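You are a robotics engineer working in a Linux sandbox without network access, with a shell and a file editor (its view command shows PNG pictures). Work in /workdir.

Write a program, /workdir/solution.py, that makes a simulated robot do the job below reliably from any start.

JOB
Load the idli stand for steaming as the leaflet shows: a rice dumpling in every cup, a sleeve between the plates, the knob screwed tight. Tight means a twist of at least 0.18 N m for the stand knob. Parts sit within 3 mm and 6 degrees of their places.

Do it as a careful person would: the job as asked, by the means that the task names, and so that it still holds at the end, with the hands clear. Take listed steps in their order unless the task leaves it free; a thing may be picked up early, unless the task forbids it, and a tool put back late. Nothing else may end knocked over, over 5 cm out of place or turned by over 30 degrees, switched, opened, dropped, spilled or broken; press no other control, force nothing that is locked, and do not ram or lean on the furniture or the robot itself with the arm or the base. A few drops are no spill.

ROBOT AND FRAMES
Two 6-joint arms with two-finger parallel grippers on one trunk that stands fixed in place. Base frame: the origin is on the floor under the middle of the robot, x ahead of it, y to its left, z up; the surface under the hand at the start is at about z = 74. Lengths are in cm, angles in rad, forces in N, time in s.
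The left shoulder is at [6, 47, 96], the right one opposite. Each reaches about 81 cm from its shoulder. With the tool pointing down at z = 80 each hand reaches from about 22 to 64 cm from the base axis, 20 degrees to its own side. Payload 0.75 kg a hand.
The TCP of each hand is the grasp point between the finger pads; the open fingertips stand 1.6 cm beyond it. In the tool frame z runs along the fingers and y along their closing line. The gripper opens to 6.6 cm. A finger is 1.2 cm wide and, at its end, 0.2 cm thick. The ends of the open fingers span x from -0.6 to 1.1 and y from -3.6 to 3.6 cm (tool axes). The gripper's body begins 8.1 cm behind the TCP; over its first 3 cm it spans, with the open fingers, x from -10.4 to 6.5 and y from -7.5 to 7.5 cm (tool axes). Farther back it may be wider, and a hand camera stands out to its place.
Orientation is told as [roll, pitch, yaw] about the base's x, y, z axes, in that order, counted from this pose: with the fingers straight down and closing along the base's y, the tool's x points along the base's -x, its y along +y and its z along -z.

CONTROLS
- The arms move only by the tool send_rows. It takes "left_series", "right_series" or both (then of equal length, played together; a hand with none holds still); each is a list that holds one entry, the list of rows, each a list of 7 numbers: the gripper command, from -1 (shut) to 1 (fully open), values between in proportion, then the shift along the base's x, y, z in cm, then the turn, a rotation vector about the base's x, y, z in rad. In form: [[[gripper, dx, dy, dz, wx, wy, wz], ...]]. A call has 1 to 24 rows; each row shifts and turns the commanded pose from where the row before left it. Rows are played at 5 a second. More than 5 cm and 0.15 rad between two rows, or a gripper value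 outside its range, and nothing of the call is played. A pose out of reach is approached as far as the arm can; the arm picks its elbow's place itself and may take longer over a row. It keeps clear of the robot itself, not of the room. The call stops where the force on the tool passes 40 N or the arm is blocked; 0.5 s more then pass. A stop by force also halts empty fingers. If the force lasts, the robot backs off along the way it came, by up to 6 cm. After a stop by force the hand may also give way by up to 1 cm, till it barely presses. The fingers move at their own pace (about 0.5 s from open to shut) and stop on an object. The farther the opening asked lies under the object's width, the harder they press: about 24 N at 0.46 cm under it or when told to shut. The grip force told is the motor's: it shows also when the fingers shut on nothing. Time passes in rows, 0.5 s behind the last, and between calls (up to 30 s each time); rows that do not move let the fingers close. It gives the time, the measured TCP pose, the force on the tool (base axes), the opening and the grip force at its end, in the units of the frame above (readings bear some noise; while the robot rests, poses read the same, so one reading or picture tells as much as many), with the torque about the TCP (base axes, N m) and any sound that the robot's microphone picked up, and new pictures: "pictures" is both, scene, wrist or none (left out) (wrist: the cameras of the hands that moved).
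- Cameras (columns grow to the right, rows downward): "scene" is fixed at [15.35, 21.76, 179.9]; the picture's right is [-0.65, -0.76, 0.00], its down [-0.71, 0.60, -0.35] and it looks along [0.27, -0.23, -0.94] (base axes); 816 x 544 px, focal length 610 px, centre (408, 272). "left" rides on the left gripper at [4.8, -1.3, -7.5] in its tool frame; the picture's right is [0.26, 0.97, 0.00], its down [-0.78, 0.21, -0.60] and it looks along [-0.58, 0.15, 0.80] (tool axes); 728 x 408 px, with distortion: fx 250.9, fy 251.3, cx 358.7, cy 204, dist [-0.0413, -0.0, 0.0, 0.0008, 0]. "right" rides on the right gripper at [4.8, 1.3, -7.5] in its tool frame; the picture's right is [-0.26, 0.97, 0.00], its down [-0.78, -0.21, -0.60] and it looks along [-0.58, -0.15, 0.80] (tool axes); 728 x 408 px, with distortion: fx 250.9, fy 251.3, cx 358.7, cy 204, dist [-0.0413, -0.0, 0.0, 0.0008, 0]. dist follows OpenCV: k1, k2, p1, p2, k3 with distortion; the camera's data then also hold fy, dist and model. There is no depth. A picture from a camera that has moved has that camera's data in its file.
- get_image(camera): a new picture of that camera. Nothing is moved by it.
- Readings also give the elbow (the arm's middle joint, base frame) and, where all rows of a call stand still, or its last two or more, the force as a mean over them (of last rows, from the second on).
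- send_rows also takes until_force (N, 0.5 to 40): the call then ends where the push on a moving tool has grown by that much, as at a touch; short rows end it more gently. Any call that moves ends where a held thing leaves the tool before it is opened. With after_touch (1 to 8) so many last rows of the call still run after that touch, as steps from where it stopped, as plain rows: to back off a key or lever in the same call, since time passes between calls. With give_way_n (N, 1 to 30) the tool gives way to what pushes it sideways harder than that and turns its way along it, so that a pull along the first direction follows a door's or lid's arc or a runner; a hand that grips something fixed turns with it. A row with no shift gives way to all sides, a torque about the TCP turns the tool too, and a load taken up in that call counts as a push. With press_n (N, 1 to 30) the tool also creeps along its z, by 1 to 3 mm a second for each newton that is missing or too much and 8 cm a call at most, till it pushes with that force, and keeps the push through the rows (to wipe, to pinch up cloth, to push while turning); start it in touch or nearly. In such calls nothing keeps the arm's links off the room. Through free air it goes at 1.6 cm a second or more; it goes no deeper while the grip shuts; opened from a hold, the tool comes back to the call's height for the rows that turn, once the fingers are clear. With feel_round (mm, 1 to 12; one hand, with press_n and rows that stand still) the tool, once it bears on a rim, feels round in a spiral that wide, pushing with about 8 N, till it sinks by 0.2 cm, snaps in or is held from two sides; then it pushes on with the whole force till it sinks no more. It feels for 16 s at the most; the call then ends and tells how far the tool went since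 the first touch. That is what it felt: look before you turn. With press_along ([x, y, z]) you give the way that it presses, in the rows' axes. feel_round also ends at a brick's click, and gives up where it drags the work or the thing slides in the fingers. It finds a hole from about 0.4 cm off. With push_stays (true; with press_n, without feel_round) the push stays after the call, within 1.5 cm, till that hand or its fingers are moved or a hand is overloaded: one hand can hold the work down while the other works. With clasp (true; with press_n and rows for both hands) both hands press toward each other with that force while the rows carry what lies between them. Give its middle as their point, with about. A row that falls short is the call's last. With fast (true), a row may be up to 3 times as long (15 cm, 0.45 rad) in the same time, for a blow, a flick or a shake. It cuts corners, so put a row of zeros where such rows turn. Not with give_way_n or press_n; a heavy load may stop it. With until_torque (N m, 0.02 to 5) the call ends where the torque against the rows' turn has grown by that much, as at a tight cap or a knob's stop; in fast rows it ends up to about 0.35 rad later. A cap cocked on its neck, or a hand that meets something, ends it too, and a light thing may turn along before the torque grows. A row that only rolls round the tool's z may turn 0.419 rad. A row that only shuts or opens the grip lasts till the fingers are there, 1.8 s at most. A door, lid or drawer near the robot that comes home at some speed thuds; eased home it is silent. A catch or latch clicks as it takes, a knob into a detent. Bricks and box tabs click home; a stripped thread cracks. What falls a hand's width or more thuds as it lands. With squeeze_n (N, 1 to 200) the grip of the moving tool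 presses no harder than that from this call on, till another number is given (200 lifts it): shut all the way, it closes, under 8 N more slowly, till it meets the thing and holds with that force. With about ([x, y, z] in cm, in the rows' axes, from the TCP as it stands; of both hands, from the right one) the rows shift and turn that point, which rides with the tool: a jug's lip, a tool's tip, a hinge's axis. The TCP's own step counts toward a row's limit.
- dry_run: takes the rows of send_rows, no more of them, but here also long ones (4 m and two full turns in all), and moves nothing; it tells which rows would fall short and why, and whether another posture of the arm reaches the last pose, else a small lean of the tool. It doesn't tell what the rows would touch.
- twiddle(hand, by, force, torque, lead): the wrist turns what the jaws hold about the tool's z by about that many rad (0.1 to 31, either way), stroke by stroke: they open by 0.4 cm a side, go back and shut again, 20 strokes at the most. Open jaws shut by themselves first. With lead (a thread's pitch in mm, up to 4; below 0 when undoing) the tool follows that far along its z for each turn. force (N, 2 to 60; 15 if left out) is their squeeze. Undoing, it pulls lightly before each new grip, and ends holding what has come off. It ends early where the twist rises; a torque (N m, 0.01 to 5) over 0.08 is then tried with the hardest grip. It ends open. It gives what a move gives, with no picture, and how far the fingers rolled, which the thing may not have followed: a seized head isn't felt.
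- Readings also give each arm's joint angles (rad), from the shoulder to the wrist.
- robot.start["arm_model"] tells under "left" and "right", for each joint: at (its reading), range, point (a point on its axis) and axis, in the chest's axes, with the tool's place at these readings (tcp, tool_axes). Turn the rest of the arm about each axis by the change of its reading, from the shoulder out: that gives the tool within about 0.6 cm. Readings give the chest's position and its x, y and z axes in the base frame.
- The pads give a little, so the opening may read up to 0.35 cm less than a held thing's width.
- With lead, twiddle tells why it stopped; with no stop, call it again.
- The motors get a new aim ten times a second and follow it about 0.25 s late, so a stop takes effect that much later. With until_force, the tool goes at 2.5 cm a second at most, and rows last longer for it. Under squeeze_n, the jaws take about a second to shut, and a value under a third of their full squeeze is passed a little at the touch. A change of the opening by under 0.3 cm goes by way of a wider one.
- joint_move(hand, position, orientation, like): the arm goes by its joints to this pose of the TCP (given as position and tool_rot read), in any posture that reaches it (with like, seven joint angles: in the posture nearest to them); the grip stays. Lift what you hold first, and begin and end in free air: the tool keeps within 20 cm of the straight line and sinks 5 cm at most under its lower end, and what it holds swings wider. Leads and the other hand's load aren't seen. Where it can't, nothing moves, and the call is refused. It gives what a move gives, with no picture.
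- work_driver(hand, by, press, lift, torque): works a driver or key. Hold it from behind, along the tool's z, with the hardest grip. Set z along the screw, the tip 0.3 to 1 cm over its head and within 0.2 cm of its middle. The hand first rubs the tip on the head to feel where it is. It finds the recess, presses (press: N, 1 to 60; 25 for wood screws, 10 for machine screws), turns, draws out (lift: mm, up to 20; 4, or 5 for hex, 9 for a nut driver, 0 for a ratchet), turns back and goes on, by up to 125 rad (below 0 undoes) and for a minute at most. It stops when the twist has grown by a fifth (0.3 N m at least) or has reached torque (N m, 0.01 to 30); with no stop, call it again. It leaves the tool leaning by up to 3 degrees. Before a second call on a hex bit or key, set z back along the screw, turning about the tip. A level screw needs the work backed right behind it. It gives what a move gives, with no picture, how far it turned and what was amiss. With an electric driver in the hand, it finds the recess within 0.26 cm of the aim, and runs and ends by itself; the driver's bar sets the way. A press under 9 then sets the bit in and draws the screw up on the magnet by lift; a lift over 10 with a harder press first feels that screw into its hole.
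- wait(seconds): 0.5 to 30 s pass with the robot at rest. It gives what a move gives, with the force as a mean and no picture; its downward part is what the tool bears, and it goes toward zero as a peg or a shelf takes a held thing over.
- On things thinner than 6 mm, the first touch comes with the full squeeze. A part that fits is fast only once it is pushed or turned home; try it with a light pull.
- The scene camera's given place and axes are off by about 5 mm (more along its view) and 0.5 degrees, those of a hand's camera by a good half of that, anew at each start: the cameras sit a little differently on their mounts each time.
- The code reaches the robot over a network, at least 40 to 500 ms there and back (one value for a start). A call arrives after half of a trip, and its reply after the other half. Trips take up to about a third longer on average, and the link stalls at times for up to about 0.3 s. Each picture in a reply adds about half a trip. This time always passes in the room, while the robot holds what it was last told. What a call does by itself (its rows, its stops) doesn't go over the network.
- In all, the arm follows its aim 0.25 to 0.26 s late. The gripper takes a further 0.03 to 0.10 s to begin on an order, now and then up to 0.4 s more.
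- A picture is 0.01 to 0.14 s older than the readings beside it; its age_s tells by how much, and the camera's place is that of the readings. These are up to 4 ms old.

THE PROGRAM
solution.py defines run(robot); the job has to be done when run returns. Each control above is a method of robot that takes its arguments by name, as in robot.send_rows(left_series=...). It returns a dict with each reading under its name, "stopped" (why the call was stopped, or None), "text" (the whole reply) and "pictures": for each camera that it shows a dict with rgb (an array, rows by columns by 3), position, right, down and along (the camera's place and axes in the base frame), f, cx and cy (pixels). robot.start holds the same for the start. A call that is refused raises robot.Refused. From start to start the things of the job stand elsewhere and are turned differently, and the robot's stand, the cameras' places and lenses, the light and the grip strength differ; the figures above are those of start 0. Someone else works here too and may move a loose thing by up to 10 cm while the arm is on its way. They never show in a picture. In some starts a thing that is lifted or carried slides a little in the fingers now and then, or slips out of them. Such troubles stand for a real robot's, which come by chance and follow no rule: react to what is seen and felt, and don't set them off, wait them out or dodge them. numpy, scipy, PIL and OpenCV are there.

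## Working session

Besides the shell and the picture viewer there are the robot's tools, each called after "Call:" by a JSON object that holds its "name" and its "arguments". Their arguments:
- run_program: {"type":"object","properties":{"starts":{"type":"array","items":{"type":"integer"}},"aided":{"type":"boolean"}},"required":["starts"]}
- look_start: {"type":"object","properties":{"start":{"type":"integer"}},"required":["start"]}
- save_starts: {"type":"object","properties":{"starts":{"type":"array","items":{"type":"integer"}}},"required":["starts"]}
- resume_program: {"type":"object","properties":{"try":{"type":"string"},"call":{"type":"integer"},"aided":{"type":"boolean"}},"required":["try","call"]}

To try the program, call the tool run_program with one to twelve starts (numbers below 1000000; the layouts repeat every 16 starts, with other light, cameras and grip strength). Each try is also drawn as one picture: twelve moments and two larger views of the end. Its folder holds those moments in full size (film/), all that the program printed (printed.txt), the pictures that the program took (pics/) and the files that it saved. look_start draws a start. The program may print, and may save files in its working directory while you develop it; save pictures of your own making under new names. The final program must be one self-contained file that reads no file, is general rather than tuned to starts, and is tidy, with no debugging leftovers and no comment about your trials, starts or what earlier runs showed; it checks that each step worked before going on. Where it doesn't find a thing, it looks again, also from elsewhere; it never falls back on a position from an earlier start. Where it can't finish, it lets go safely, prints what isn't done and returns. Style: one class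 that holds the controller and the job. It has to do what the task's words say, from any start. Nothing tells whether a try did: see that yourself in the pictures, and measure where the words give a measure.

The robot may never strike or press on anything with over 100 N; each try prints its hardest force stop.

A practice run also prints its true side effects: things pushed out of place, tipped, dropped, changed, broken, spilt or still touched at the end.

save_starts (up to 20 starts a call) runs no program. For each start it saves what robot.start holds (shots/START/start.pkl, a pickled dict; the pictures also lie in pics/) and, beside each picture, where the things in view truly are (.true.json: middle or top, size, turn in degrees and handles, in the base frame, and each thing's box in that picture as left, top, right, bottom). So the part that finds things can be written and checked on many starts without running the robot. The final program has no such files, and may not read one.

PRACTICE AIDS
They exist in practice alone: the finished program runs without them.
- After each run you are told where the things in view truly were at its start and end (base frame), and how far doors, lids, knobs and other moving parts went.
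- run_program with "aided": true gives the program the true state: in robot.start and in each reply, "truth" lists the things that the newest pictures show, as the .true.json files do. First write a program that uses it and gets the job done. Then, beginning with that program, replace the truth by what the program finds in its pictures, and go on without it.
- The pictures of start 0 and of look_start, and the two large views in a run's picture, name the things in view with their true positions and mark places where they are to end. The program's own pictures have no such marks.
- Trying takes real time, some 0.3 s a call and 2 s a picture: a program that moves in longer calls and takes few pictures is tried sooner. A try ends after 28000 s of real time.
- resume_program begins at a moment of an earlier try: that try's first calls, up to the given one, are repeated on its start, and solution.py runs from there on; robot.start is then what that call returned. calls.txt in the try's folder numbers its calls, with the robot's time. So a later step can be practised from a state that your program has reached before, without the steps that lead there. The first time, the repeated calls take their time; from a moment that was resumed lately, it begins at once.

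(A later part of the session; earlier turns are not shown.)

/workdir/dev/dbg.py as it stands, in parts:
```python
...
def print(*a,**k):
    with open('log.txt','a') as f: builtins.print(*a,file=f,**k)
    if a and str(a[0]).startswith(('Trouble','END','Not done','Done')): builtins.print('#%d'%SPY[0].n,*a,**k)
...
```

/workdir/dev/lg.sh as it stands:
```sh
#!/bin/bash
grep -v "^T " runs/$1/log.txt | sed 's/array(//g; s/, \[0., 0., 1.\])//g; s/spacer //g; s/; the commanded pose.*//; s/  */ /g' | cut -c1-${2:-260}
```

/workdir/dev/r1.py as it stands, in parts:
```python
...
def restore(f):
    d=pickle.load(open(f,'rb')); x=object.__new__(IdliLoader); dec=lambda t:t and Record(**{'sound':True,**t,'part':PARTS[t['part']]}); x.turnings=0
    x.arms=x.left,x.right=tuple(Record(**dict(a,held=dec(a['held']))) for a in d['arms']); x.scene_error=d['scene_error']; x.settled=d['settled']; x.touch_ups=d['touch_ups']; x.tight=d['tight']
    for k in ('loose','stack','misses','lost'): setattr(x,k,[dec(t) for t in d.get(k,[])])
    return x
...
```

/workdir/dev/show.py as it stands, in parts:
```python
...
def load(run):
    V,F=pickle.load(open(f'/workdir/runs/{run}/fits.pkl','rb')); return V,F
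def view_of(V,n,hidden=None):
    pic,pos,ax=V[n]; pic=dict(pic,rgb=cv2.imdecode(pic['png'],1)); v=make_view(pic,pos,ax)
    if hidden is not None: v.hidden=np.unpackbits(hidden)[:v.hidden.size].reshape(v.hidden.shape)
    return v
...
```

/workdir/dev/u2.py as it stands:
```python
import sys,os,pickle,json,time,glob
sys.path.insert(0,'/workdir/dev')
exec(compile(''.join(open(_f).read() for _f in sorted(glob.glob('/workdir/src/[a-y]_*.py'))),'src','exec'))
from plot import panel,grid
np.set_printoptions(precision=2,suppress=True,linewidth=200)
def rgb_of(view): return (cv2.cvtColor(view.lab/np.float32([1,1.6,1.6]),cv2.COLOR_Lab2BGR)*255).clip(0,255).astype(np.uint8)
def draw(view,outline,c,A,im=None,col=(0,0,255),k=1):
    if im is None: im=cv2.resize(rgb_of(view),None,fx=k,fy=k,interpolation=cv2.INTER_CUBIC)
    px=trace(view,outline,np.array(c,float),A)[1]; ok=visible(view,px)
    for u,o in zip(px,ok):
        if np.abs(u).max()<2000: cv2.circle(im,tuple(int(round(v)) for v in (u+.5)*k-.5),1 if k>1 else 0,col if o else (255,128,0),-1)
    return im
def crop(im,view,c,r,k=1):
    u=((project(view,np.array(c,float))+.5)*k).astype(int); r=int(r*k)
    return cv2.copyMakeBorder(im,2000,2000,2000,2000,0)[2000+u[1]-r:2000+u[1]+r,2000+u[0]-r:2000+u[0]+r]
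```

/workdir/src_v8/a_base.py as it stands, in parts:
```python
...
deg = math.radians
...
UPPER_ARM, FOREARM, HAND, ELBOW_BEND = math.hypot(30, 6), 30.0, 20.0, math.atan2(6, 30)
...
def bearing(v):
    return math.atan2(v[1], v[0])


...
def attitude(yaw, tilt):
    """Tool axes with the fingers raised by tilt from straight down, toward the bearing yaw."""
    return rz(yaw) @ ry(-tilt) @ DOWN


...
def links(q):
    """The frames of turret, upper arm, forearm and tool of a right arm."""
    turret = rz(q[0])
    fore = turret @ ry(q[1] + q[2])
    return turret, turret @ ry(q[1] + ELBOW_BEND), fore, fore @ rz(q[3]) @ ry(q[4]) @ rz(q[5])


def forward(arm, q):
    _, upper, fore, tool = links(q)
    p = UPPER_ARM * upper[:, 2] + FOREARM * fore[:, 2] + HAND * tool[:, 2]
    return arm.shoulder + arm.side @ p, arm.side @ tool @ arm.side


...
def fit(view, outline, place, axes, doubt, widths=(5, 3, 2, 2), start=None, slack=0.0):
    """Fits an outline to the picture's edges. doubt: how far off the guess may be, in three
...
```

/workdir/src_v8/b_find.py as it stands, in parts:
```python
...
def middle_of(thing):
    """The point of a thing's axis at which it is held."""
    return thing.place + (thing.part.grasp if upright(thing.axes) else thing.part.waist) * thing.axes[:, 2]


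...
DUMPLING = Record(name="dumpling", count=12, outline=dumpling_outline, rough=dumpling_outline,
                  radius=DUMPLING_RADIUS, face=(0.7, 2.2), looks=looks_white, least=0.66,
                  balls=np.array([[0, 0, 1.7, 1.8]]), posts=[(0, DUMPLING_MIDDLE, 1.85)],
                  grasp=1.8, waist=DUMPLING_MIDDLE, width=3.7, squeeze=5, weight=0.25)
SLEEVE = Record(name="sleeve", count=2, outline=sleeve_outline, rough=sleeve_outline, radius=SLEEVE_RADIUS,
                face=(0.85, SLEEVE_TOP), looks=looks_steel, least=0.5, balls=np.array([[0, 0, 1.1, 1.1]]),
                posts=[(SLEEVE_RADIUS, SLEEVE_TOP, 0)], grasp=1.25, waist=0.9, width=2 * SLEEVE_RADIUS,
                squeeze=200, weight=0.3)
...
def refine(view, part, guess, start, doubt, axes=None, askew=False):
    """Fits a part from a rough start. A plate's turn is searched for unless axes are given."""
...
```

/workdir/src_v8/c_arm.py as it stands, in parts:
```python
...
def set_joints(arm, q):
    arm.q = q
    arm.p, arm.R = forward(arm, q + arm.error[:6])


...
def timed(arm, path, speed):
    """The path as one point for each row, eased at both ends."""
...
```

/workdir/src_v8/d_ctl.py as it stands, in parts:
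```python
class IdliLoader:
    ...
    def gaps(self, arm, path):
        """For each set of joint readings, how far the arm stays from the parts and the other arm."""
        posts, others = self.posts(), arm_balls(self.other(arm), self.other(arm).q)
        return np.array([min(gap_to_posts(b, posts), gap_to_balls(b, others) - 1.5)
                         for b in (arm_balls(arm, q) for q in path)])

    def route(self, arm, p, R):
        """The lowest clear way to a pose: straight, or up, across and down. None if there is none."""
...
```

```bash
cd /workdir; dev/lg.sh 030_start73 330 | sed -n '/== #5[6-9][0-9]/,/== #634/p' | grep -v -E "plate \[|#[0-9]+ dumpling" | head -40; echo; dev/lg.sh 030_start71 330 | grep -B4 "Trouble" | cut -c1-330;  echo; dev/lg.sh 029_start48 330 | grep -B3 "Trouble: the right" | cut -c1-330
```

```text
== #563 t=992 add_dumpling
 took t=1005.3 dumpling [ 43.74 -15.48 75.08] yaw 40 tilt 12 w 3.58 [(43.6, -15.3, 79.4, 143.0, 0)]
 DMOVE #577 2 [0.13 0.08] -> [0.12 0.4 ] ['add_dumpling', 'release', 'grip']
== #579 t=1019 add_dumpling
 #586 send_rows None ["right hand out of reach, approached as far as the arm can: row 14 (row 14: the arm would meet the robot's body; short by 0.6 cm and 0.0 rad)"]
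Trouble: the right arm was stopped.
== #586 t=1039 recover
 searched #603 t=1066 [ 29.9 -21.76 74.03] True [('knob', [ 64.81, -27.12, 74.92]))] missing [0, 0, 0, 0, 0]
== #603 t=1066 add_dumpling
 #610 send_rows None ["right hand out of reach, approached as far as the arm can: row 14 (row 14: the arm would meet the robot's body; short by 0.4 cm and 0.0 rad)"]
Trouble: the right arm was stopped.
== #610 t=1084 recover
 searched #627 t=1111 [ 29.88 -21.76 74.03] True [('knob', [ 64.81, -27.12, 74.92]))] missing [0, 0, 0, 0, 0]
== #627 t=1111 add_dumpling
 #634 send_rows None ["right hand out of reach, approached as far as the arm can: row 14 (row 14: the arm would meet the robot's body; short by 0.5 cm and 0.0 rad)"]
Trouble: the right arm was stopped.
== #634 t=1129 recover

 #450 dumpling [ 43.17 -10.37 74.91] ('d', [-0.02, -0.09, 0.06], 'q 0.99 seen 1.00', [-0.0, 0.0, -0.0])
 took t=836.1 dumpling [ 43.15 -10.47 74.97] yaw 90 tilt 12 w 3.64 [(43.5, -10.3, 79.2, 94.0, 1)]
 #457 send_rows stopped in row 12 (right hand): the held thing left the tool
 SLIP 839.0 [21.03, 24.7, 101.6] [36.2, -7.75, 93.06]
Trouble: the right arm was stopped.
--
 took t=963.0 dumpling [ 31.93 -21.65 75.79] yaw 20 tilt 12 w 3.52 [(31.3, -21.9, 79.0, -77.0, 57)]
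 set aside #524 dumpling [ 30. -22. 74.] [(30.1, -22.0, 75.7, -89.0, 0)]
== #524 t=975 add_dumpling
 #532 send_rows None ["right hand out of reach, approached as far as the arm can: row 14 (row 14: the arm would meet the robot's body; short by 0.3 cm and 0.0 rad)"]
Trouble: the right arm was stopped.
--
 #542 dumpling [32.12 -6.34 86.04] None
 searched #549 t=1030 [ 30. -22. 74.] True [('knob', [ 65.38, -25.88, 74.75]))] missing [0, 0, 0, 0, 0]
== #549 t=1030 add_dumpling
 #556 send_rows None ["right hand out of reach, approached as far as the arm can: row 14 (row 14: the arm would meet the robot's body; short by 0.3 cm and 0.0 rad)"]
Trouble: the right arm was stopped.

 took t=959.6 dumpling [ 49.98 -34.48 75.15] yaw 16 tilt 12 w 3.58 [(50.6, -34.3, 79.3, -172.0, 0)]
 #455 send_rows stopped in row 11 (right hand): the held thing left the tool
 SLIP 962.5 [21.36, 24.71, 101.59] [50.81, -33.88, 96.31]
Trouble: the right arm was stopped.
--
 #523 dumpling [32.42 -6.14 85.91] ('d', [0.08, 0.01, 0.09], 'q 0.88 seen 1.00', [-0.0, 0.0, 0.0])
== #523 t=1100 add_dumpling
 #530 send_rows None ["right hand out of reach, approached as far as the arm can: row 14 (row 14: the arm would meet the robot's body; short by 0.4 cm and 0.0 rad)"]
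Trouble: the right arm was stopped.
--
 searched #547 t=1156 [ 30. -22. 74.] True [('knob', [ 66.76, -31.83, 74.79]))] missing [0, 0, 0, 0, 0]
== #547 t=1156 add_dumpling
 #554 send_rows None ["right hand out of reach, approached as far as the arm can: row 14 (row 14: the arm would meet the robot's body; short by 0.5 cm and 0.0 rad)"]
Trouble: the right arm was stopped.
```

```bash
cd /workdir && sed -n '580,590p' runs/030_start73/calls.txt | cut -c1-400; ls runs/030_start73 runs/030_start73/film | head -70 | tr '\n' ' '; cat > dev/r6.py <<'E'
from r1 import *
x=restore('runs/030_start73/state_603.pkl'); arm=x.right
d=[t for t in x.loose if t.part is DUMPLING][0]; m=middle_of(d); print(m,arm.shoulder,x.left.shoulder)
for turn in range(-150,151,60):
    R=attitude(bearing(m-arm.shoulder)+deg(turn),deg(33)); p=m-5.5*R[:,2]; path=x.route(arm,p,R)
    print(turn,p,None if path is None else (len(timed(arm,path,19)),path[-1],x.gaps(arm,path).min()))
    if path is not None:
        for q in timed(arm,path,19)[9:17]:
            P,RR=forward(arm,q); print('    ',P,'wrist',P-20*RR[:,2],'elbow',arm.shoulder+UPPER_ARM*links(q)[1][:,2],q,round(x.gaps(arm,[q])[0],1))
        set_joints(arm,path[-1])
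E
python3 dev/r6.py
```

```text
580 1020.1 s send_rows
581 1026.1 s send_rows
582 1029.9 s send_rows
583 1030.0 s get_image
584 1035.0 s send_rows
585 1035.1 s get_image
586 1038.6 s send_rows
587 1039.7 s wait
588 1040.5 s send_rows
589 1041.6 s wait
590 1042.4 s send_rows
runs/030_start73: calls.txt film film.png fits.pkl log.txt pics printed.txt solution.py state_109.pkl state_129.pkl state_147.pkl state_157.pkl state_174.pkl state_188.pkl state_210.pkl state_227.pkl state_246.pkl state_266.pkl state_28.pkl state_295.pkl state_325.pkl state_344.pkl state_359.pkl state_378.pkl state_400.pkl state_420.pkl state_471.pkl state_499.pkl state_508.pkl state_525.pkl state_541.pkl state_556.pkl state_56.pkl state_563.pkl state_579.pkl state_586.pkl state_603.pkl state_610.pkl state_627.pkl state_634.pkl state_651.pkl state_658.pkl state_675.pkl state_682.pkl state_699.pkl state_706.pkl state_723.pkl state_730.pkl state_747.pkl state_754.pkl state_771.pkl state_778.pkl state_795.pkl state_802.pkl state_819.pkl state_826.pkl state_843.pkl state_850.pkl state_872.pkl state_88.pkl state_99.pkl  runs/030_start73/film: 00_0s.png 01_59s.png 02_118s.png 03_188s.png 04_296s.png 05_433s.png [ 29.88 -21.76  75.83] [  6. -47.  96.] [ 6. 47. 96.]
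-150 [ 30.57 -18.85  80.45] (25, array([ 0.99,  0.68,  1.55, -0.27,  1.44,  2.84]), np.float64(1.1873654910309692))
     [ 24.78 -25.18  92.59] wrist [ 22.7  -20.27 111.87] elbow [  8.73 -42.64 126.16] [ 1.01 -0.03  2.1  -0.23  1.24  1.81] 9.1
     [ 25.11 -24.88  92.61] wrist [ 23.34 -19.26 111.72] elbow [  9.34 -41.66 125.94] [ 1.01  0.01  2.05 -0.24  1.28  1.92] 9.1
     [ 25.43 -24.57  92.6 ] wrist [ 23.98 -18.24 111.52] elbow [  9.96 -40.67 125.67] [ 1.01  0.05  2.01 -0.24  1.32  2.03] 9.2
     [ 25.75 -24.25  92.59] wrist [ 24.62 -17.24 111.28] elbow [ 10.57 -39.7  125.36] [ 1.01  0.09  1.97 -0.24  1.37  2.14] 9.2
     [ 26.05 -23.94  92.56] wrist [ 25.25 -16.24 111.  ] elbow [ 11.17 -38.73 125.  ] [ 1.01  0.13  1.93 -0.24  1.41  2.24] 9.2
     [ 26.34 -23.64  92.51] wrist [ 25.86 -15.28 110.67] elbow [ 11.76 -37.8  124.6 ] [ 1.01  0.17  1.89 -0.25  1.45  2.35] 9.2
     [ 26.62 -23.34  92.45] wrist [ 26.45 -14.34 110.31] elbow [ 12.33 -36.89 124.17] [ 1.01  0.2   1.85 -0.25  1.49  2.45] 9.2
     [ 26.88 -23.05  92.38] wrist [ 27.02 -13.45 109.93] elbow [ 12.88 -36.02 123.72] [ 1.01  0.24  1.81 -0.25  1.53  2.56] 9.1
-90 [ 27.7  -19.71  80.45] (18, array([ 1.22,  0.45,  2.01, -0.7 ,  1.01,  2.38]), np.float64(1.13583088722744))
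     [ 34.19 -18.78  88.29] wrist [ 28.42  -8.75 104.6 ] elbow [ 15.46 -30.85 120.2 ] [ 1.04  0.46  1.66 -0.54  1.39  2.35] 3.6
     [ 33.88 -18.81  88.31] wrist [ 27.1   -9.39 104.6 ] elbow [ 14.75 -31.4  120.82] [ 1.06  0.43  1.71 -0.57  1.33  2.29] 3.7
     [ 33.57 -18.84  88.33] wrist [ 25.88 -10.12 104.6 ] elbow [ 14.09 -31.99 121.4 ] [ 1.08  0.39  1.77 -0.61  1.28  2.24] 4.1
     [ 33.26 -18.86  88.34] wrist [ 24.77 -10.9  104.6 ] elbow [ 13.48 -32.62 121.95] [ 1.09  0.36  1.83 -0.64  1.22  2.19] 4.5
     [ 32.96 -18.89  88.35] wrist [ 23.79 -11.7  104.6 ] elbow [ 12.93 -33.25 122.43] [ 1.1   0.33  1.88 -0.67  1.17  2.14] 5.0
     [ 31.51 -18.87  86.22] wrist [ 22.3  -11.84 102.52] elbow [ 12.73 -32.48 122.07] [ 1.14  0.35  1.93 -0.68  1.12  2.2 ] 4.1
     [ 30.09 -18.85  84.08] wrist [ 20.9  -11.89 100.43] elbow [ 12.58 -31.5  121.55] [ 1.17  0.39  1.97 -0.69  1.08  2.27] 3.2
     [ 28.85 -18.83  82.23] wrist [ 19.69 -11.93  98.62] elbow [ 12.42 -30.55 120.98] [ 1.2   0.42  1.99 -0.7   1.04  2.33] 2.2
-30 [ 27.01 -22.62  80.45] (14, array([ 1.14,  0.18,  2.54, -1.6 ,  0.39,  2.26]), np.float64(0.2461343791987758))
     [ 27.63 -21.05  83.37] wrist [ 16.42 -23.67  99.73] elbow [  9.88 -38.32 125.08] [ 1.15  0.12  2.46 -1.27  0.5   2.04] 2.9
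     [ 26.79 -21.43  83.16] wrist [ 16.06 -24.92  99.68] elbow [  9.61 -39.07 125.33] [ 1.14  0.09  2.51 -1.33  0.44  2.01] 2.8
     [ 26.25 -21.67  82.48] wrist [ 15.86 -25.58  99.12] elbow [  9.72 -38.92 125.27] [ 1.14  0.1   2.53 -1.41  0.41  2.05] 2.2
     [ 26.19 -21.66  81.35] wrist [ 15.86 -25.58  98.02] elbow [ 10.25 -37.77 124.86] [ 1.14  0.14  2.54 -1.52  0.4   2.17] 1.1
     [ 26.13 -21.66  80.46] wrist [ 15.86 -25.59  97.16] elbow [ 10.67 -36.85 124.48] [ 1.14  0.18  2.54 -1.6   0.39  2.26] 0.2
30 [ 29.18 -24.68  80.45] (31, array([ 0.55,  0.18,  2.54,  1.47,  0.39, -2.27]), np.float64(1.071090539926456))
     [ 26.36 -24.57  86.46] wrist [ 18.26 -26.83 104.61] elbow [  7.57 -44.41 126.44] [ 1.02 -0.1   2.48 -0.62  0.51  0.96] 5.3
     [ 26.19 -25.11  86.1 ] wrist [ 18.9  -27.23 104.61] elbow [  7.66 -44.46 126.44] [ 0.99 -0.1   2.48 -0.53  0.51  0.79] 4.8
     [ 25.98 -25.55  85.79] wrist [ 19.53 -27.67 104.61] elbow [  7.74 -44.52 126.44] [ 0.96 -0.1   2.48 -0.43  0.51  0.62] 4.4
     [ 25.78 -25.88  85.54] wrist [ 20.17 -28.12 104.61] elbow [  7.82 -44.58 126.44] [ 0.93 -0.1   2.48 -0.33  0.51  0.44] 3.9
     [ 25.6  -26.1   85.36] wrist [ 20.79 -28.61 104.61] elbow [  7.9  -44.64 126.44] [ 0.89 -0.1   2.48 -0.22  0.51  0.26] 3.6
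     [ 25.45 -26.22  85.24] wrist [ 21.4  -29.12 104.61] elbow [  7.98 -44.7  126.44] [ 0.86 -0.1   2.48 -0.12  0.51  0.08] 3.4
     [ 25.36 -26.23  85.19] wrist [ 22.   -29.65 104.61] elbow [  8.05 -44.77 126.44] [ 0.83 -0.1   2.48 -0.02  0.51 -0.09] 3.3
     [ 25.34 -26.16  85.22] wrist [ 22.58 -30.2  104.61] elbow [  8.13 -44.84 126.44] [ 0.79 -0.1   2.48  0.09  0.51 -0.27] 3.2
90 [ 32.05 -23.82  80.45] (12, array([ 0.46,  0.45,  2.01,  0.57,  1.01, -2.39]), np.float64(2.3364506297767265))
     [ 30.7  -22.96  80.12] wrist [ 37.67 -30.78  97.15] elbow [ 21.58 -39.02 121.09] [ 0.47  0.41  2.08  0.69  0.93 -2.37] 2.6
     [ 31.06 -23.61  79.97] wrist [ 38.61 -30.55  97.14] elbow [ 22.07 -38.89 120.74] [ 0.47  0.43  2.04  0.62  0.97 -2.38] 3.0
     [ 31.38 -24.2   79.86] wrist [ 39.35 -30.38  97.13] elbow [ 22.46 -38.8  120.45] [ 0.46  0.45  2.01  0.57  1.01 -2.39] 3.4
150 [ 32.75 -20.91  80.45] (11, array([ 0.7 ,  0.68,  1.55,  0.14,  1.44, -2.85]), np.float64(3.257710696698339))
     [ 32.65 -21.4   80.03] wrist [ 42.35 -17.63  97.11] elbow [ 24.12 -32.36 115.84] [ 0.68  0.67  1.58  0.16  1.42 -2.82] 3.4
     [ 32.73 -21.2   80.06] wrist [ 42.21 -16.79  97.11] elbow [ 24.06 -31.94 115.57] [ 0.7   0.68  1.55  0.14  1.44 -2.85] 3.4
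```

View /workdir/runs/030_start73/film.png

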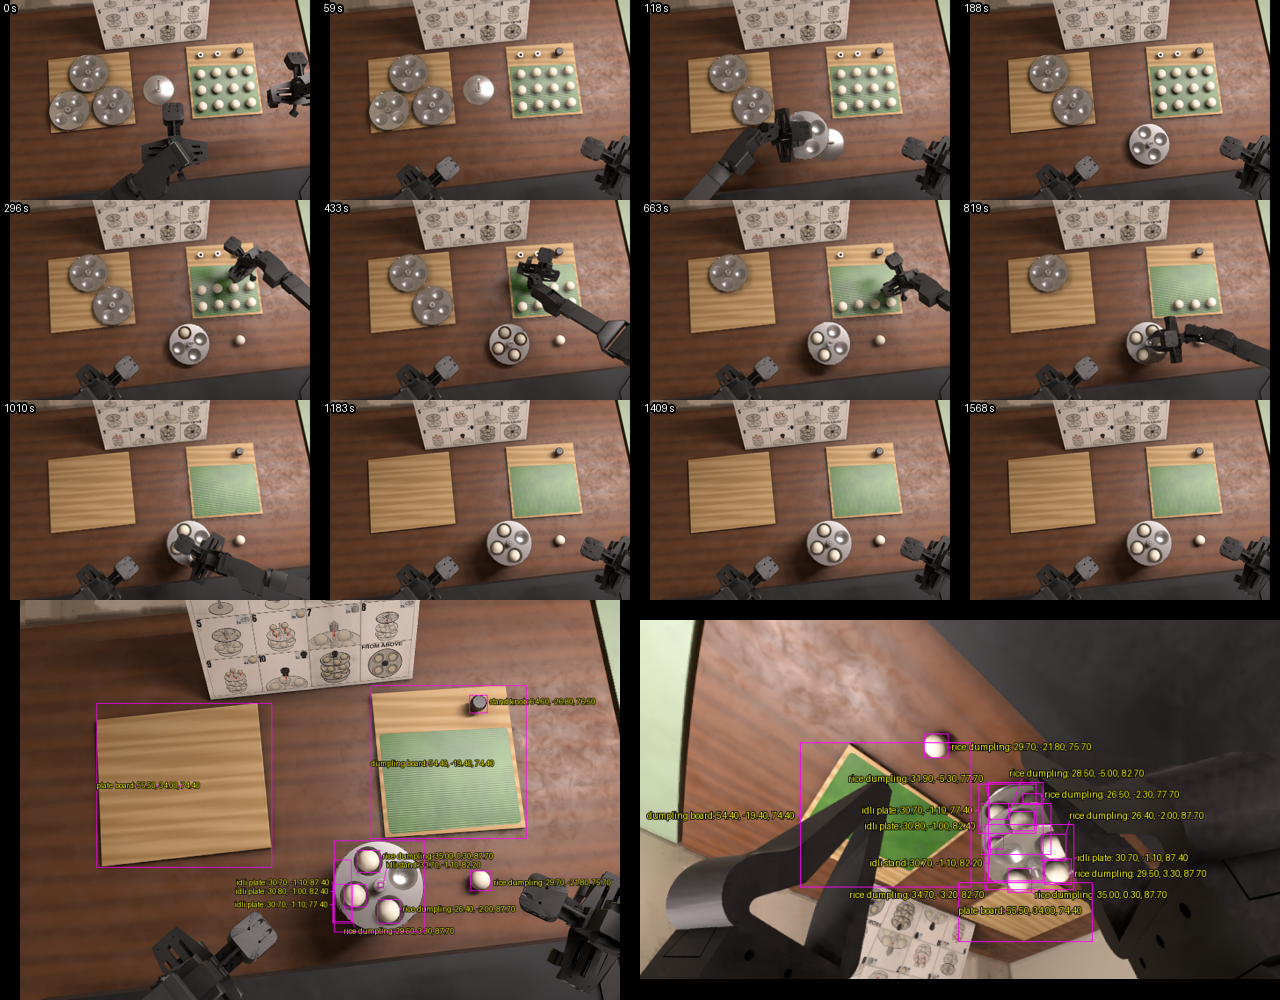

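```bash
cd /workdir && grep -h "out of reach" runs/02[5-9]_*/log.txt runs/030_*/log.txt | sed 's/.*(row [0-9]*: //; s/short by.*//' | sort | uniq -c; for s in 77 78; do dev/lg.sh 030_start$s 250 | grep -B5 -A14 "not gripped" | grep -v "plate \["; echo; done; dev/lg.sh 030_start80 250 | grep -B6 -A8 "#392 t\|== #392"; dev/lg.sh 030_start75 250 | sed -n '/bring_stand/,/add_dumpling/p' | head -30
```

```text
      3 Trouble a pose is out of reach
     17 the arm would meet the robot's body; 
 #105 dumpling [29.63 2.29 75.89] ('d', [0.06, -0.15, 0.15], 'q 0.80 seen 1.00', [-0.0, -0.0, 0.0])
== #105 t=188 add_dumpling
 #108 dumpling [ 56.86 -13.28 74.86] ('d', [-0.24, -1.57, 0.23], 'q 0.98 seen 1.00', [-0.0, 0.0, -0.0])
Trouble: the dumpling was not gripped well.
== #114 t=206 recover
 #123 dumpling [29.92 2.4 75.95] ('d', [-0.04, -0.21, 0.05], 'q 0.84 seen 1.00', [0.0, -0.0, 0.0])
 #123 dumpling [35.45 -0.74 75.95] None
 #123 dumpling [26.77 -3.13 75.95] None
 #123 dumpling [32.31 -6.28 75.95] None
 searched #130 t=235 [ 56.62 -14.84 75.08] True [('knob', [ 64.55, -29.94, 74.89])), ('sleeve', [ 64.69, -19.85, 74.85]))] missing [0, 0, 0, 1, 0]
== #130 t=235 add_dumpling
 #134 dumpling [ 56.58 -32.58 75.23] ('d', [-0.08, 0.14, -0.16], 'q 0.96 seen 1.00', [-0.0, -0.0, 0.0])
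 #136 dumpling [ 56.58 -32.58 75.23] ('d', [-0.19, 0.06, -0.19], 'q 0.96 seen 1.00', [-0.0, -0.0, 0.0])
 #138 dumpling [ 56.58 -32.58 75.23] ('d', [-0.09, -0.04, -0.17], 'q 0.97 seen 1.00', [-0.0, 0.0, -0.0])
 #140 dumpling [ 56.58 -32.58 75.23] ('d', [0.0, -0.01, -0.17], 'q 0.96 seen 0.85', [-0.0, -0.0, -0.0])
 pose #140 4 [ 56.58 -32.58 76.81] ([ 56.5 , -32.54, 75.06]), np.True_) []

 #135 dumpling [32.34 -6.39 76.02] ('d', [-0.01, -0.03, 0.12], 'q 0.89 seen 1.00', [0.0, -0.0, 0.0])
== #135 t=243 add_dumpling
 #138 dumpling [56.97 -4.55 74.88] ('d', [0.5, -1.21, 0.02], 'q 0.99 seen 1.00', [-0.0, 0.0, -0.0])
Trouble: the dumpling was not gripped well.
== #142 t=257 recover
 #151 dumpling [35.44 -0.71 76.08] ('d', [0.1, 0.21, 0.05], 'q 0.79 seen 1.00', [-0.0, -0.0, 0.0])
 #151 dumpling [29.88 2.39 76.08] ('d', [-0.0, 0.1, 0.03], 'q 0.88 seen 1.00', [-0.0, -0.0, 0.0])
 #151 dumpling [32.34 -6.27 76.08] ('d', [0.05, -0.04, 0.04], 'q 0.83 seen 1.00', [-0.0, -0.0, 0.0])
 #151 dumpling [26.78 -3.17 76.08] None
== #151 t=272 add_dumpling
 #154 dumpling [ 60.6 -11.71 75.07] ('d', [-0.07, -0.14, -0.18], 'q 0.96 seen 1.00', [-0.0, -0.0, 0.0])
 #156 dumpling [ 60.6 -11.71 75.07] ('d', [-0.09, -0.2, -0.2], 'q 0.94 seen 1.00', [-0.0, 0.0, -0.0])
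 pose #156 2 [ 60.6 -11.71 76.65] None [(60.6, -11.4, 76.6, 132.0, 0)]
 #159 dumpling [ 60.6 -11.71 74.85] ('d', [-0.09, -0.18, 0.02], 'q 0.97 seen 1.00', [-0.0, 0.0, -0.0])
 took t=294.4 dumpling [ 60.51 -11.89 74.88] yaw 33 tilt 24 w 3.59 [(60.5, -11.5, 79.0, 132.0, 0)]
 set aside #171 dumpling [ 30. -22. 74.] [(30.2, -22.1, 75.7, -125.0, 0)]

 #392 sleeve [ 30.5 -10.95 93.13] None
 #392 sleeve [ 30.49 -11.17 93.15] None
 #392 sleeve [ 30.5 -10.74 93.15] ('d', [-0.65, 0.34, 0.48], 'q 0.64 seen 0.48', [10.2, -1.9, 13.9])
 #392 plate [30.8 -1.72 80.8 ] None
 #392 plate [30.8 -1.72 80.8 ] None
Trouble: the stand is not where it was.
== #392 t=792 recover
 set aside #407 sleeve [ 30. -22. 74.] [(29.5, -22.0, 74.9, 158.0, 0)]
 #411 plate [30.8 -1.72 80.8 ] ('d', [-0.03, -0.09, -0.14], 'q 0.83 seen 0.67', [-0.2, -0.2, 60.9])
 #411 plate [30.8 -1.72 80.8 ] ('d', [-0.03, -0.09, -0.14], 'q 0.83 seen 0.67', [-0.2, -0.3, 60.9])
 #411 dumpling [32.95 2.12 80.91] ('d', [-0.03, 0.0, 0.04], 'q 0.84 seen 1.00', [-0.0, -0.0, 0.0])
 #411 dumpling [26.83 0.38 80.91] ('d', [0.12, 0.09, 0.03], 'q 0.94 seen 1.00', [-0.0, -0.0, 0.0])
 #411 dumpling [34.7 -4. 80.91] ('d', [0.11, -0.0, -0.01], 'q 0.76 seen 1.00', [0.0, 0.0, -0.0])
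 #411 dumpling [28.58 -5.74 80.91] ('d', [0.04, 0.0, 0.03], 'q 0.88 seen 1.00', [-0.0, -0.0, 0.0])
 #414 plate [30.77 -1.81 80.8 ] ('d', [0.15, 0.03, -0.24], 'q 0.90 seen 0.86', [0.1, -0.3, 60.5])
== #28 t=60 bring_stand
 #31 stand [61.21 5.2 74. ] ('d', [0.2, 0.01, -0.18], 'q 0.85 seen 0.53', [0.2, 0.2, 0.0])
 took t=80.4 stand [61.41 5.22 73.82] yaw -7 tilt 48 w 0.74 []
 SHIFT #48 ('idli stand', 84) (31.1, -1.7, 170.0) -> (31.3, -1.8, 169.0) ['bring_stand', 'lower', 'carry']
 SHIFT #53 ('idli stand', 82) (31.2, -1.6, 168.0) -> (31.2, -1.9, 167.0) ['bring_stand', 'lower', 'carry']
 #59 plate [31. -2. 75.8] None
 #59 stand [31. -2. 74.] ('d', [-0.05, 0.15, -0.12], 'q 0.87 seen 1.00', [0.1, 0.1, -0.0])
== #59 t=110 add_plate
 #63 plate [48.51 42.41 75.08] ('d', [0.0, 0.04, -0.15], 'q 0.77 seen 0.80', [-0.1, -0.0, 44.7])
 took t=124.1 plate [48.51 42.45 74.92] yaw -68 tilt 40 w 2.01 [(48.7, 42.6, 79.4, 90.0, 0)]
 #70 plate [31.05 -1.74 92.85] ('d', [-0.04, -0.03, -0.41], 'q 0.87 seen 0.56', [0.2, -0.1, 16.1])
 #73 plate [30.81 -1.8 92.04] ('d', [0.08, 0.02, 0.09], 'q 0.68 seen 0.87', [-0.1, 0.2, 15.6])
 #73 rod [30.95 -1.85 90.3 ] ('d', [0.03, -0.07, 0.0], 'q 0.62 seen 0.00', [0.0, 0.0, 0.0])
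 #76 plate [30.81 -1.8 92.04] ('d', [0.12, 0.57, 0.19], 'q 0.60 seen 0.85', [-0.3, 0.2, 15.5])
 #76 rod [30.95 -1.85 90.3 ] ('d', [0.07, 0.0, 0.0], 'q 0.58 seen 0.00', [0.0, 0.0, 0.0])
 PUSH #85 plate 0.6:[ 0.05 -0.05 -0.01][[-0.1, 0.1])] -1.0:[ 0.07 -0.05 0.1 ][] -1.8:[ 0.07 -0.05 0.09] -4.4:[ 0.08 -0.07 0.07] -6.9:[ 0.09 -0.01 0.05] -9.5:[ 0.08 -0.03 0.1 ] -12.0:[0.08 0.01 0.07] -14.6:[ 0.04 -0.03 0.09]
 PUSHED True
 #91 plate [30.95 -1.85 75.8 ] ('d', [0.06, 0.09, -0.13], 'q 0.60 seen 1.00', [0.2, 0.6, 15.0])
 #91 plate [30.95 -1.85 75.8 ] ('d', [-0.13, -0.04, -0.01], 'q 0.69 seen 1.00', [0.3, 0.3, 16.1])
 #91 plate [30.95 -1.85 75.8 ] ('d', [0.06, 0.09, -0.13], 'q 0.60 seen 1.00', [0.2, 0.7, 15.0])
 #91 dumpling [29.58 2.43 76.04] None
 #91 dumpling [35.15 -0.64 76.04] None
 #91 dumpling [26.5 -3.14 76.04] None
 #91 dumpling [32.07 -6.21 76.04] None
== #91 t=173 add_dumpling
```

```bash
cd /workdir && python3 dev/show.py 030_start80 392 2
```

```text
(no output)
```

View /workdir/dev/a.png

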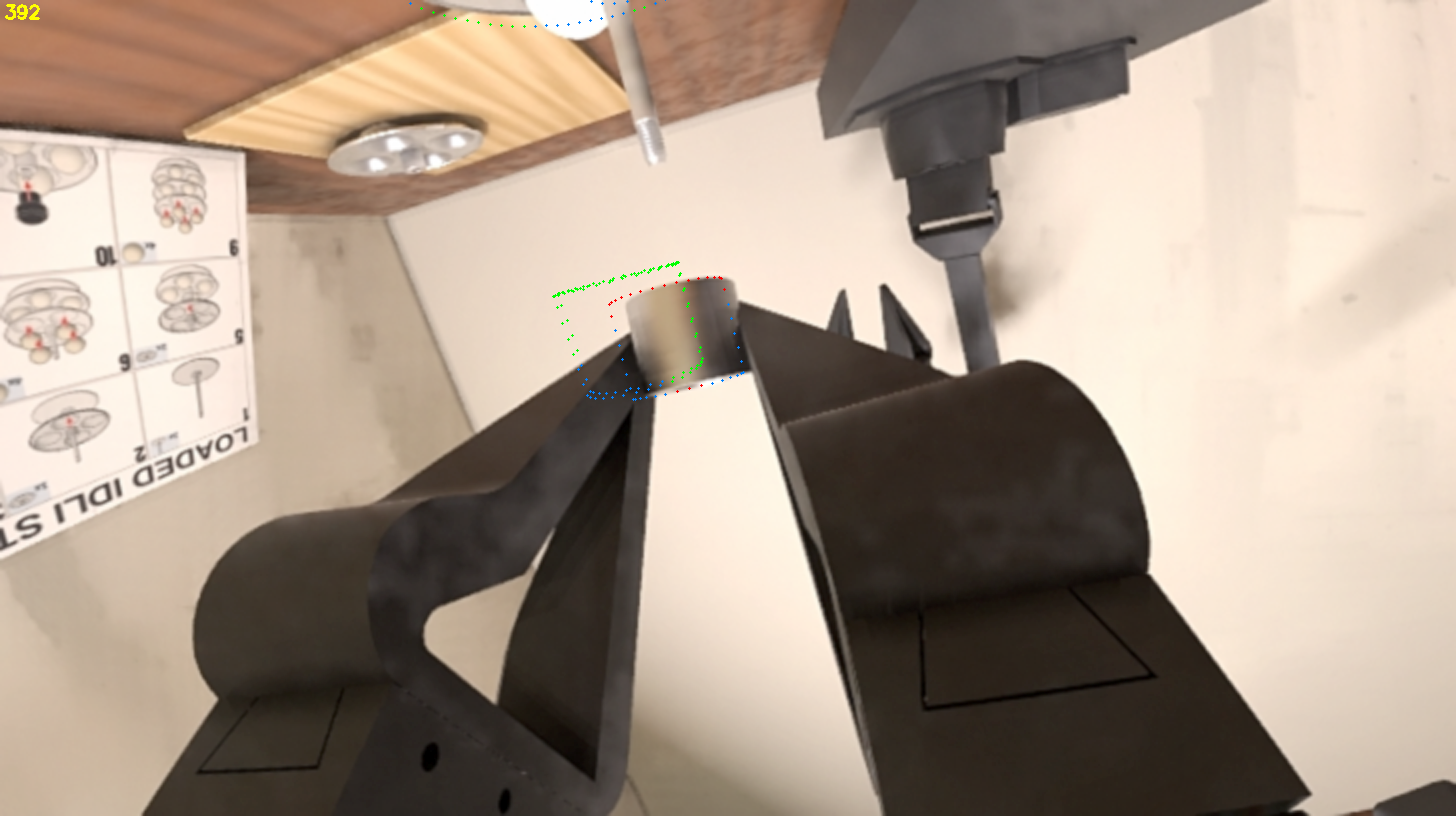

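```bash
cd /workdir && dev/lg.sh 030_start80 330 | sed -n '/== #3[0-9]* .* add_sleeve/,/== #392/p'
```

```text
== #350 t=710 add_sleeve
 searched #360 t=733 [ 63.75 -14.83 74.94] False [('knob', [ 66.4 , -31.78, 74.93])), ('sleeve', [ 63.3 , -14.67, 74.86]))] missing [0, 0, 0, 0, 0]
 #363 sleeve [ 63.3 -14.67 74.86] ('d', [-0.04, -0.08, 0.05], 'q 0.94 seen 1.00', [0.0, -0.1, -0.0])
 took t=749.5 sleeve [ 63.26 -14.75 74.9 ] yaw 74 tilt 54 w 1.97 [(63.5, -14.7, 78.0, 96.0, 1)]
 #369 sleeve [ 30.82 -10.8 93.26] ('d', [-0.01, 0.03, -0.04], 'q 0.96 seen 0.39', [0.1, 0.3, 14.6])
 #369 plate [30.8 -1.72 80.8 ] ('d', [0.11, -0.25, -0.26], 'q 0.90 seen 0.35', [-0.3, -0.2, 60.6])
 #369 plate [30.8 -1.72 80.8 ] ('d', [0.11, -0.25, -0.26], 'q 0.90 seen 0.34', [-0.3, -0.2, 60.6])
 #371 sleeve [30.68 -1.82 91.84] ('d', [-0.54, -0.33, 0.05], 'q 0.58 seen 0.53', [-2.3, -0.2, 14.8])
 #371 sleeve [30.68 -2.04 91.85] ('d', [0.45, -0.36, -0.07], 'q 0.79 seen 0.60', [-10.7, 0.8, 14.7])
 #371 rod [30.8 -1.72 90.3 ] ('d', [0.2, -0.04, 0.0], 'q 0.65 seen 0.00', [0.0, 0.0, 0.0])
 PUSH #376 sleeve 0.6:[ 0.03 -0.09 -0.06][[-0.3, 0.6])] -1.0:[0.03 0.2 0.95][[-0.4, 0.9])]
 PUSHED False
 #379 sleeve [ 30.57 -10.99 92.9 ] ('d', [0.44, -0.02, 0.03], 'q 0.59 seen 0.64', [-11.2, -0.1, 14.3])
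 #379 sleeve [ 30.57 -11.2 92.96] ('d', [0.37, -0.33, -0.33], 'q 0.81 seen 0.81', [-16.6, 1.7, 14.0])
 #379 plate [30.8 -1.72 80.8 ] ('d', [0.09, -0.25, -0.26], 'q 0.92 seen 0.36', [-0.3, -0.2, 60.6])
 #379 plate [30.8 -1.72 80.8 ] ('d', [0.09, -0.25, -0.26], 'q 0.92 seen 0.36', [-0.3, -0.2, 60.7])
 #382 sleeve [30.7 -1.69 91.99] None
 #382 sleeve [30.69 -1.9 92.01] None
 #382 sleeve [30.7 -1.47 92.01] ('d', [-0.58, 0.3, 0.46], 'q 0.60 seen 0.50', [9.5, -1.8, 13.8])
 #382 rod [30.8 -1.72 90.3 ] ('d', [0.17, -0.05, 0.0], 'q 0.63 seen 0.00', [0.0, 0.0, 0.0])
 PUSH #389 sleeve 0.6:[-0.08 0.01 -0.05][[-0.8, 1. ])] -1.0:[-0.01 -0.02 0.11][[-0.7, 1. ])] -1.8:[-0.02 0.1 0.46] -3.3:[0.03 0.35 1.32]
 PUSHED False
 #392 sleeve [ 30.5 -10.95 93.13] None
 #392 sleeve [ 30.49 -11.17 93.15] None
 #392 sleeve [ 30.5 -10.74 93.15] ('d', [-0.65, 0.34, 0.48], 'q 0.64 seen 0.48', [10.2, -1.9, 13.9])
 #392 plate [30.8 -1.72 80.8 ] None
 #392 plate [30.8 -1.72 80.8 ] None
Trouble: the stand is not where it was.
== #392 t=792 recover
```

```bash
cd /workdir && python3 dev/show.py 030_start80 369,371,379 3 100; cat > dev/g3.py <<'E'
from show import *
V,F=load('030_start80')
for f in F:
    if f[0] in (369,371) and f[1]=='sleeve':
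        v=view_of(V,f[0],f[4]); a,k=f[5]; print(f[0],a[:3],k)
        r=u2.refine(v,SLEEVE,f[2],f[2],[.6,.6,.8,.04,.04,.04],a[3]); print(r.place-f[2],r.quality,r.seen,r.sure)
        r=u2.fit(v,sleeve_outline,f[2],a[3],[.6,.6,.8,.04,.04,.04],(2,2)); print(r.place-f[2],r.quality,r.seen)
E
cd dev; python3 g3.py
```

```text
369 (0.6, 0.8, 0.04) {'lenient': False}
[-0.01  0.04 -0.04] 0.9579258794369905 0.3898305084745763 True
[-0.01  0.07 -0.05] 0.9180102141007133 0.3898305084745763
371 (0.6, 0.8, 0.04) {'lenient': False}
[-0.    0.01 -0.  ] 0.9260763085406759 0.3898305084745763 True
[-0.    0.01 -0.  ] 0.925824787305749 0.3898305084745763
371 (0.6, 0.8, 0.04) {'lenient': False}
[-0.03 -0.26 -0.08] 0.638079023361206 0.47619047619047616 True
[ 0.01  0.25 -0.09] 0.5340018499465216 0.5
```

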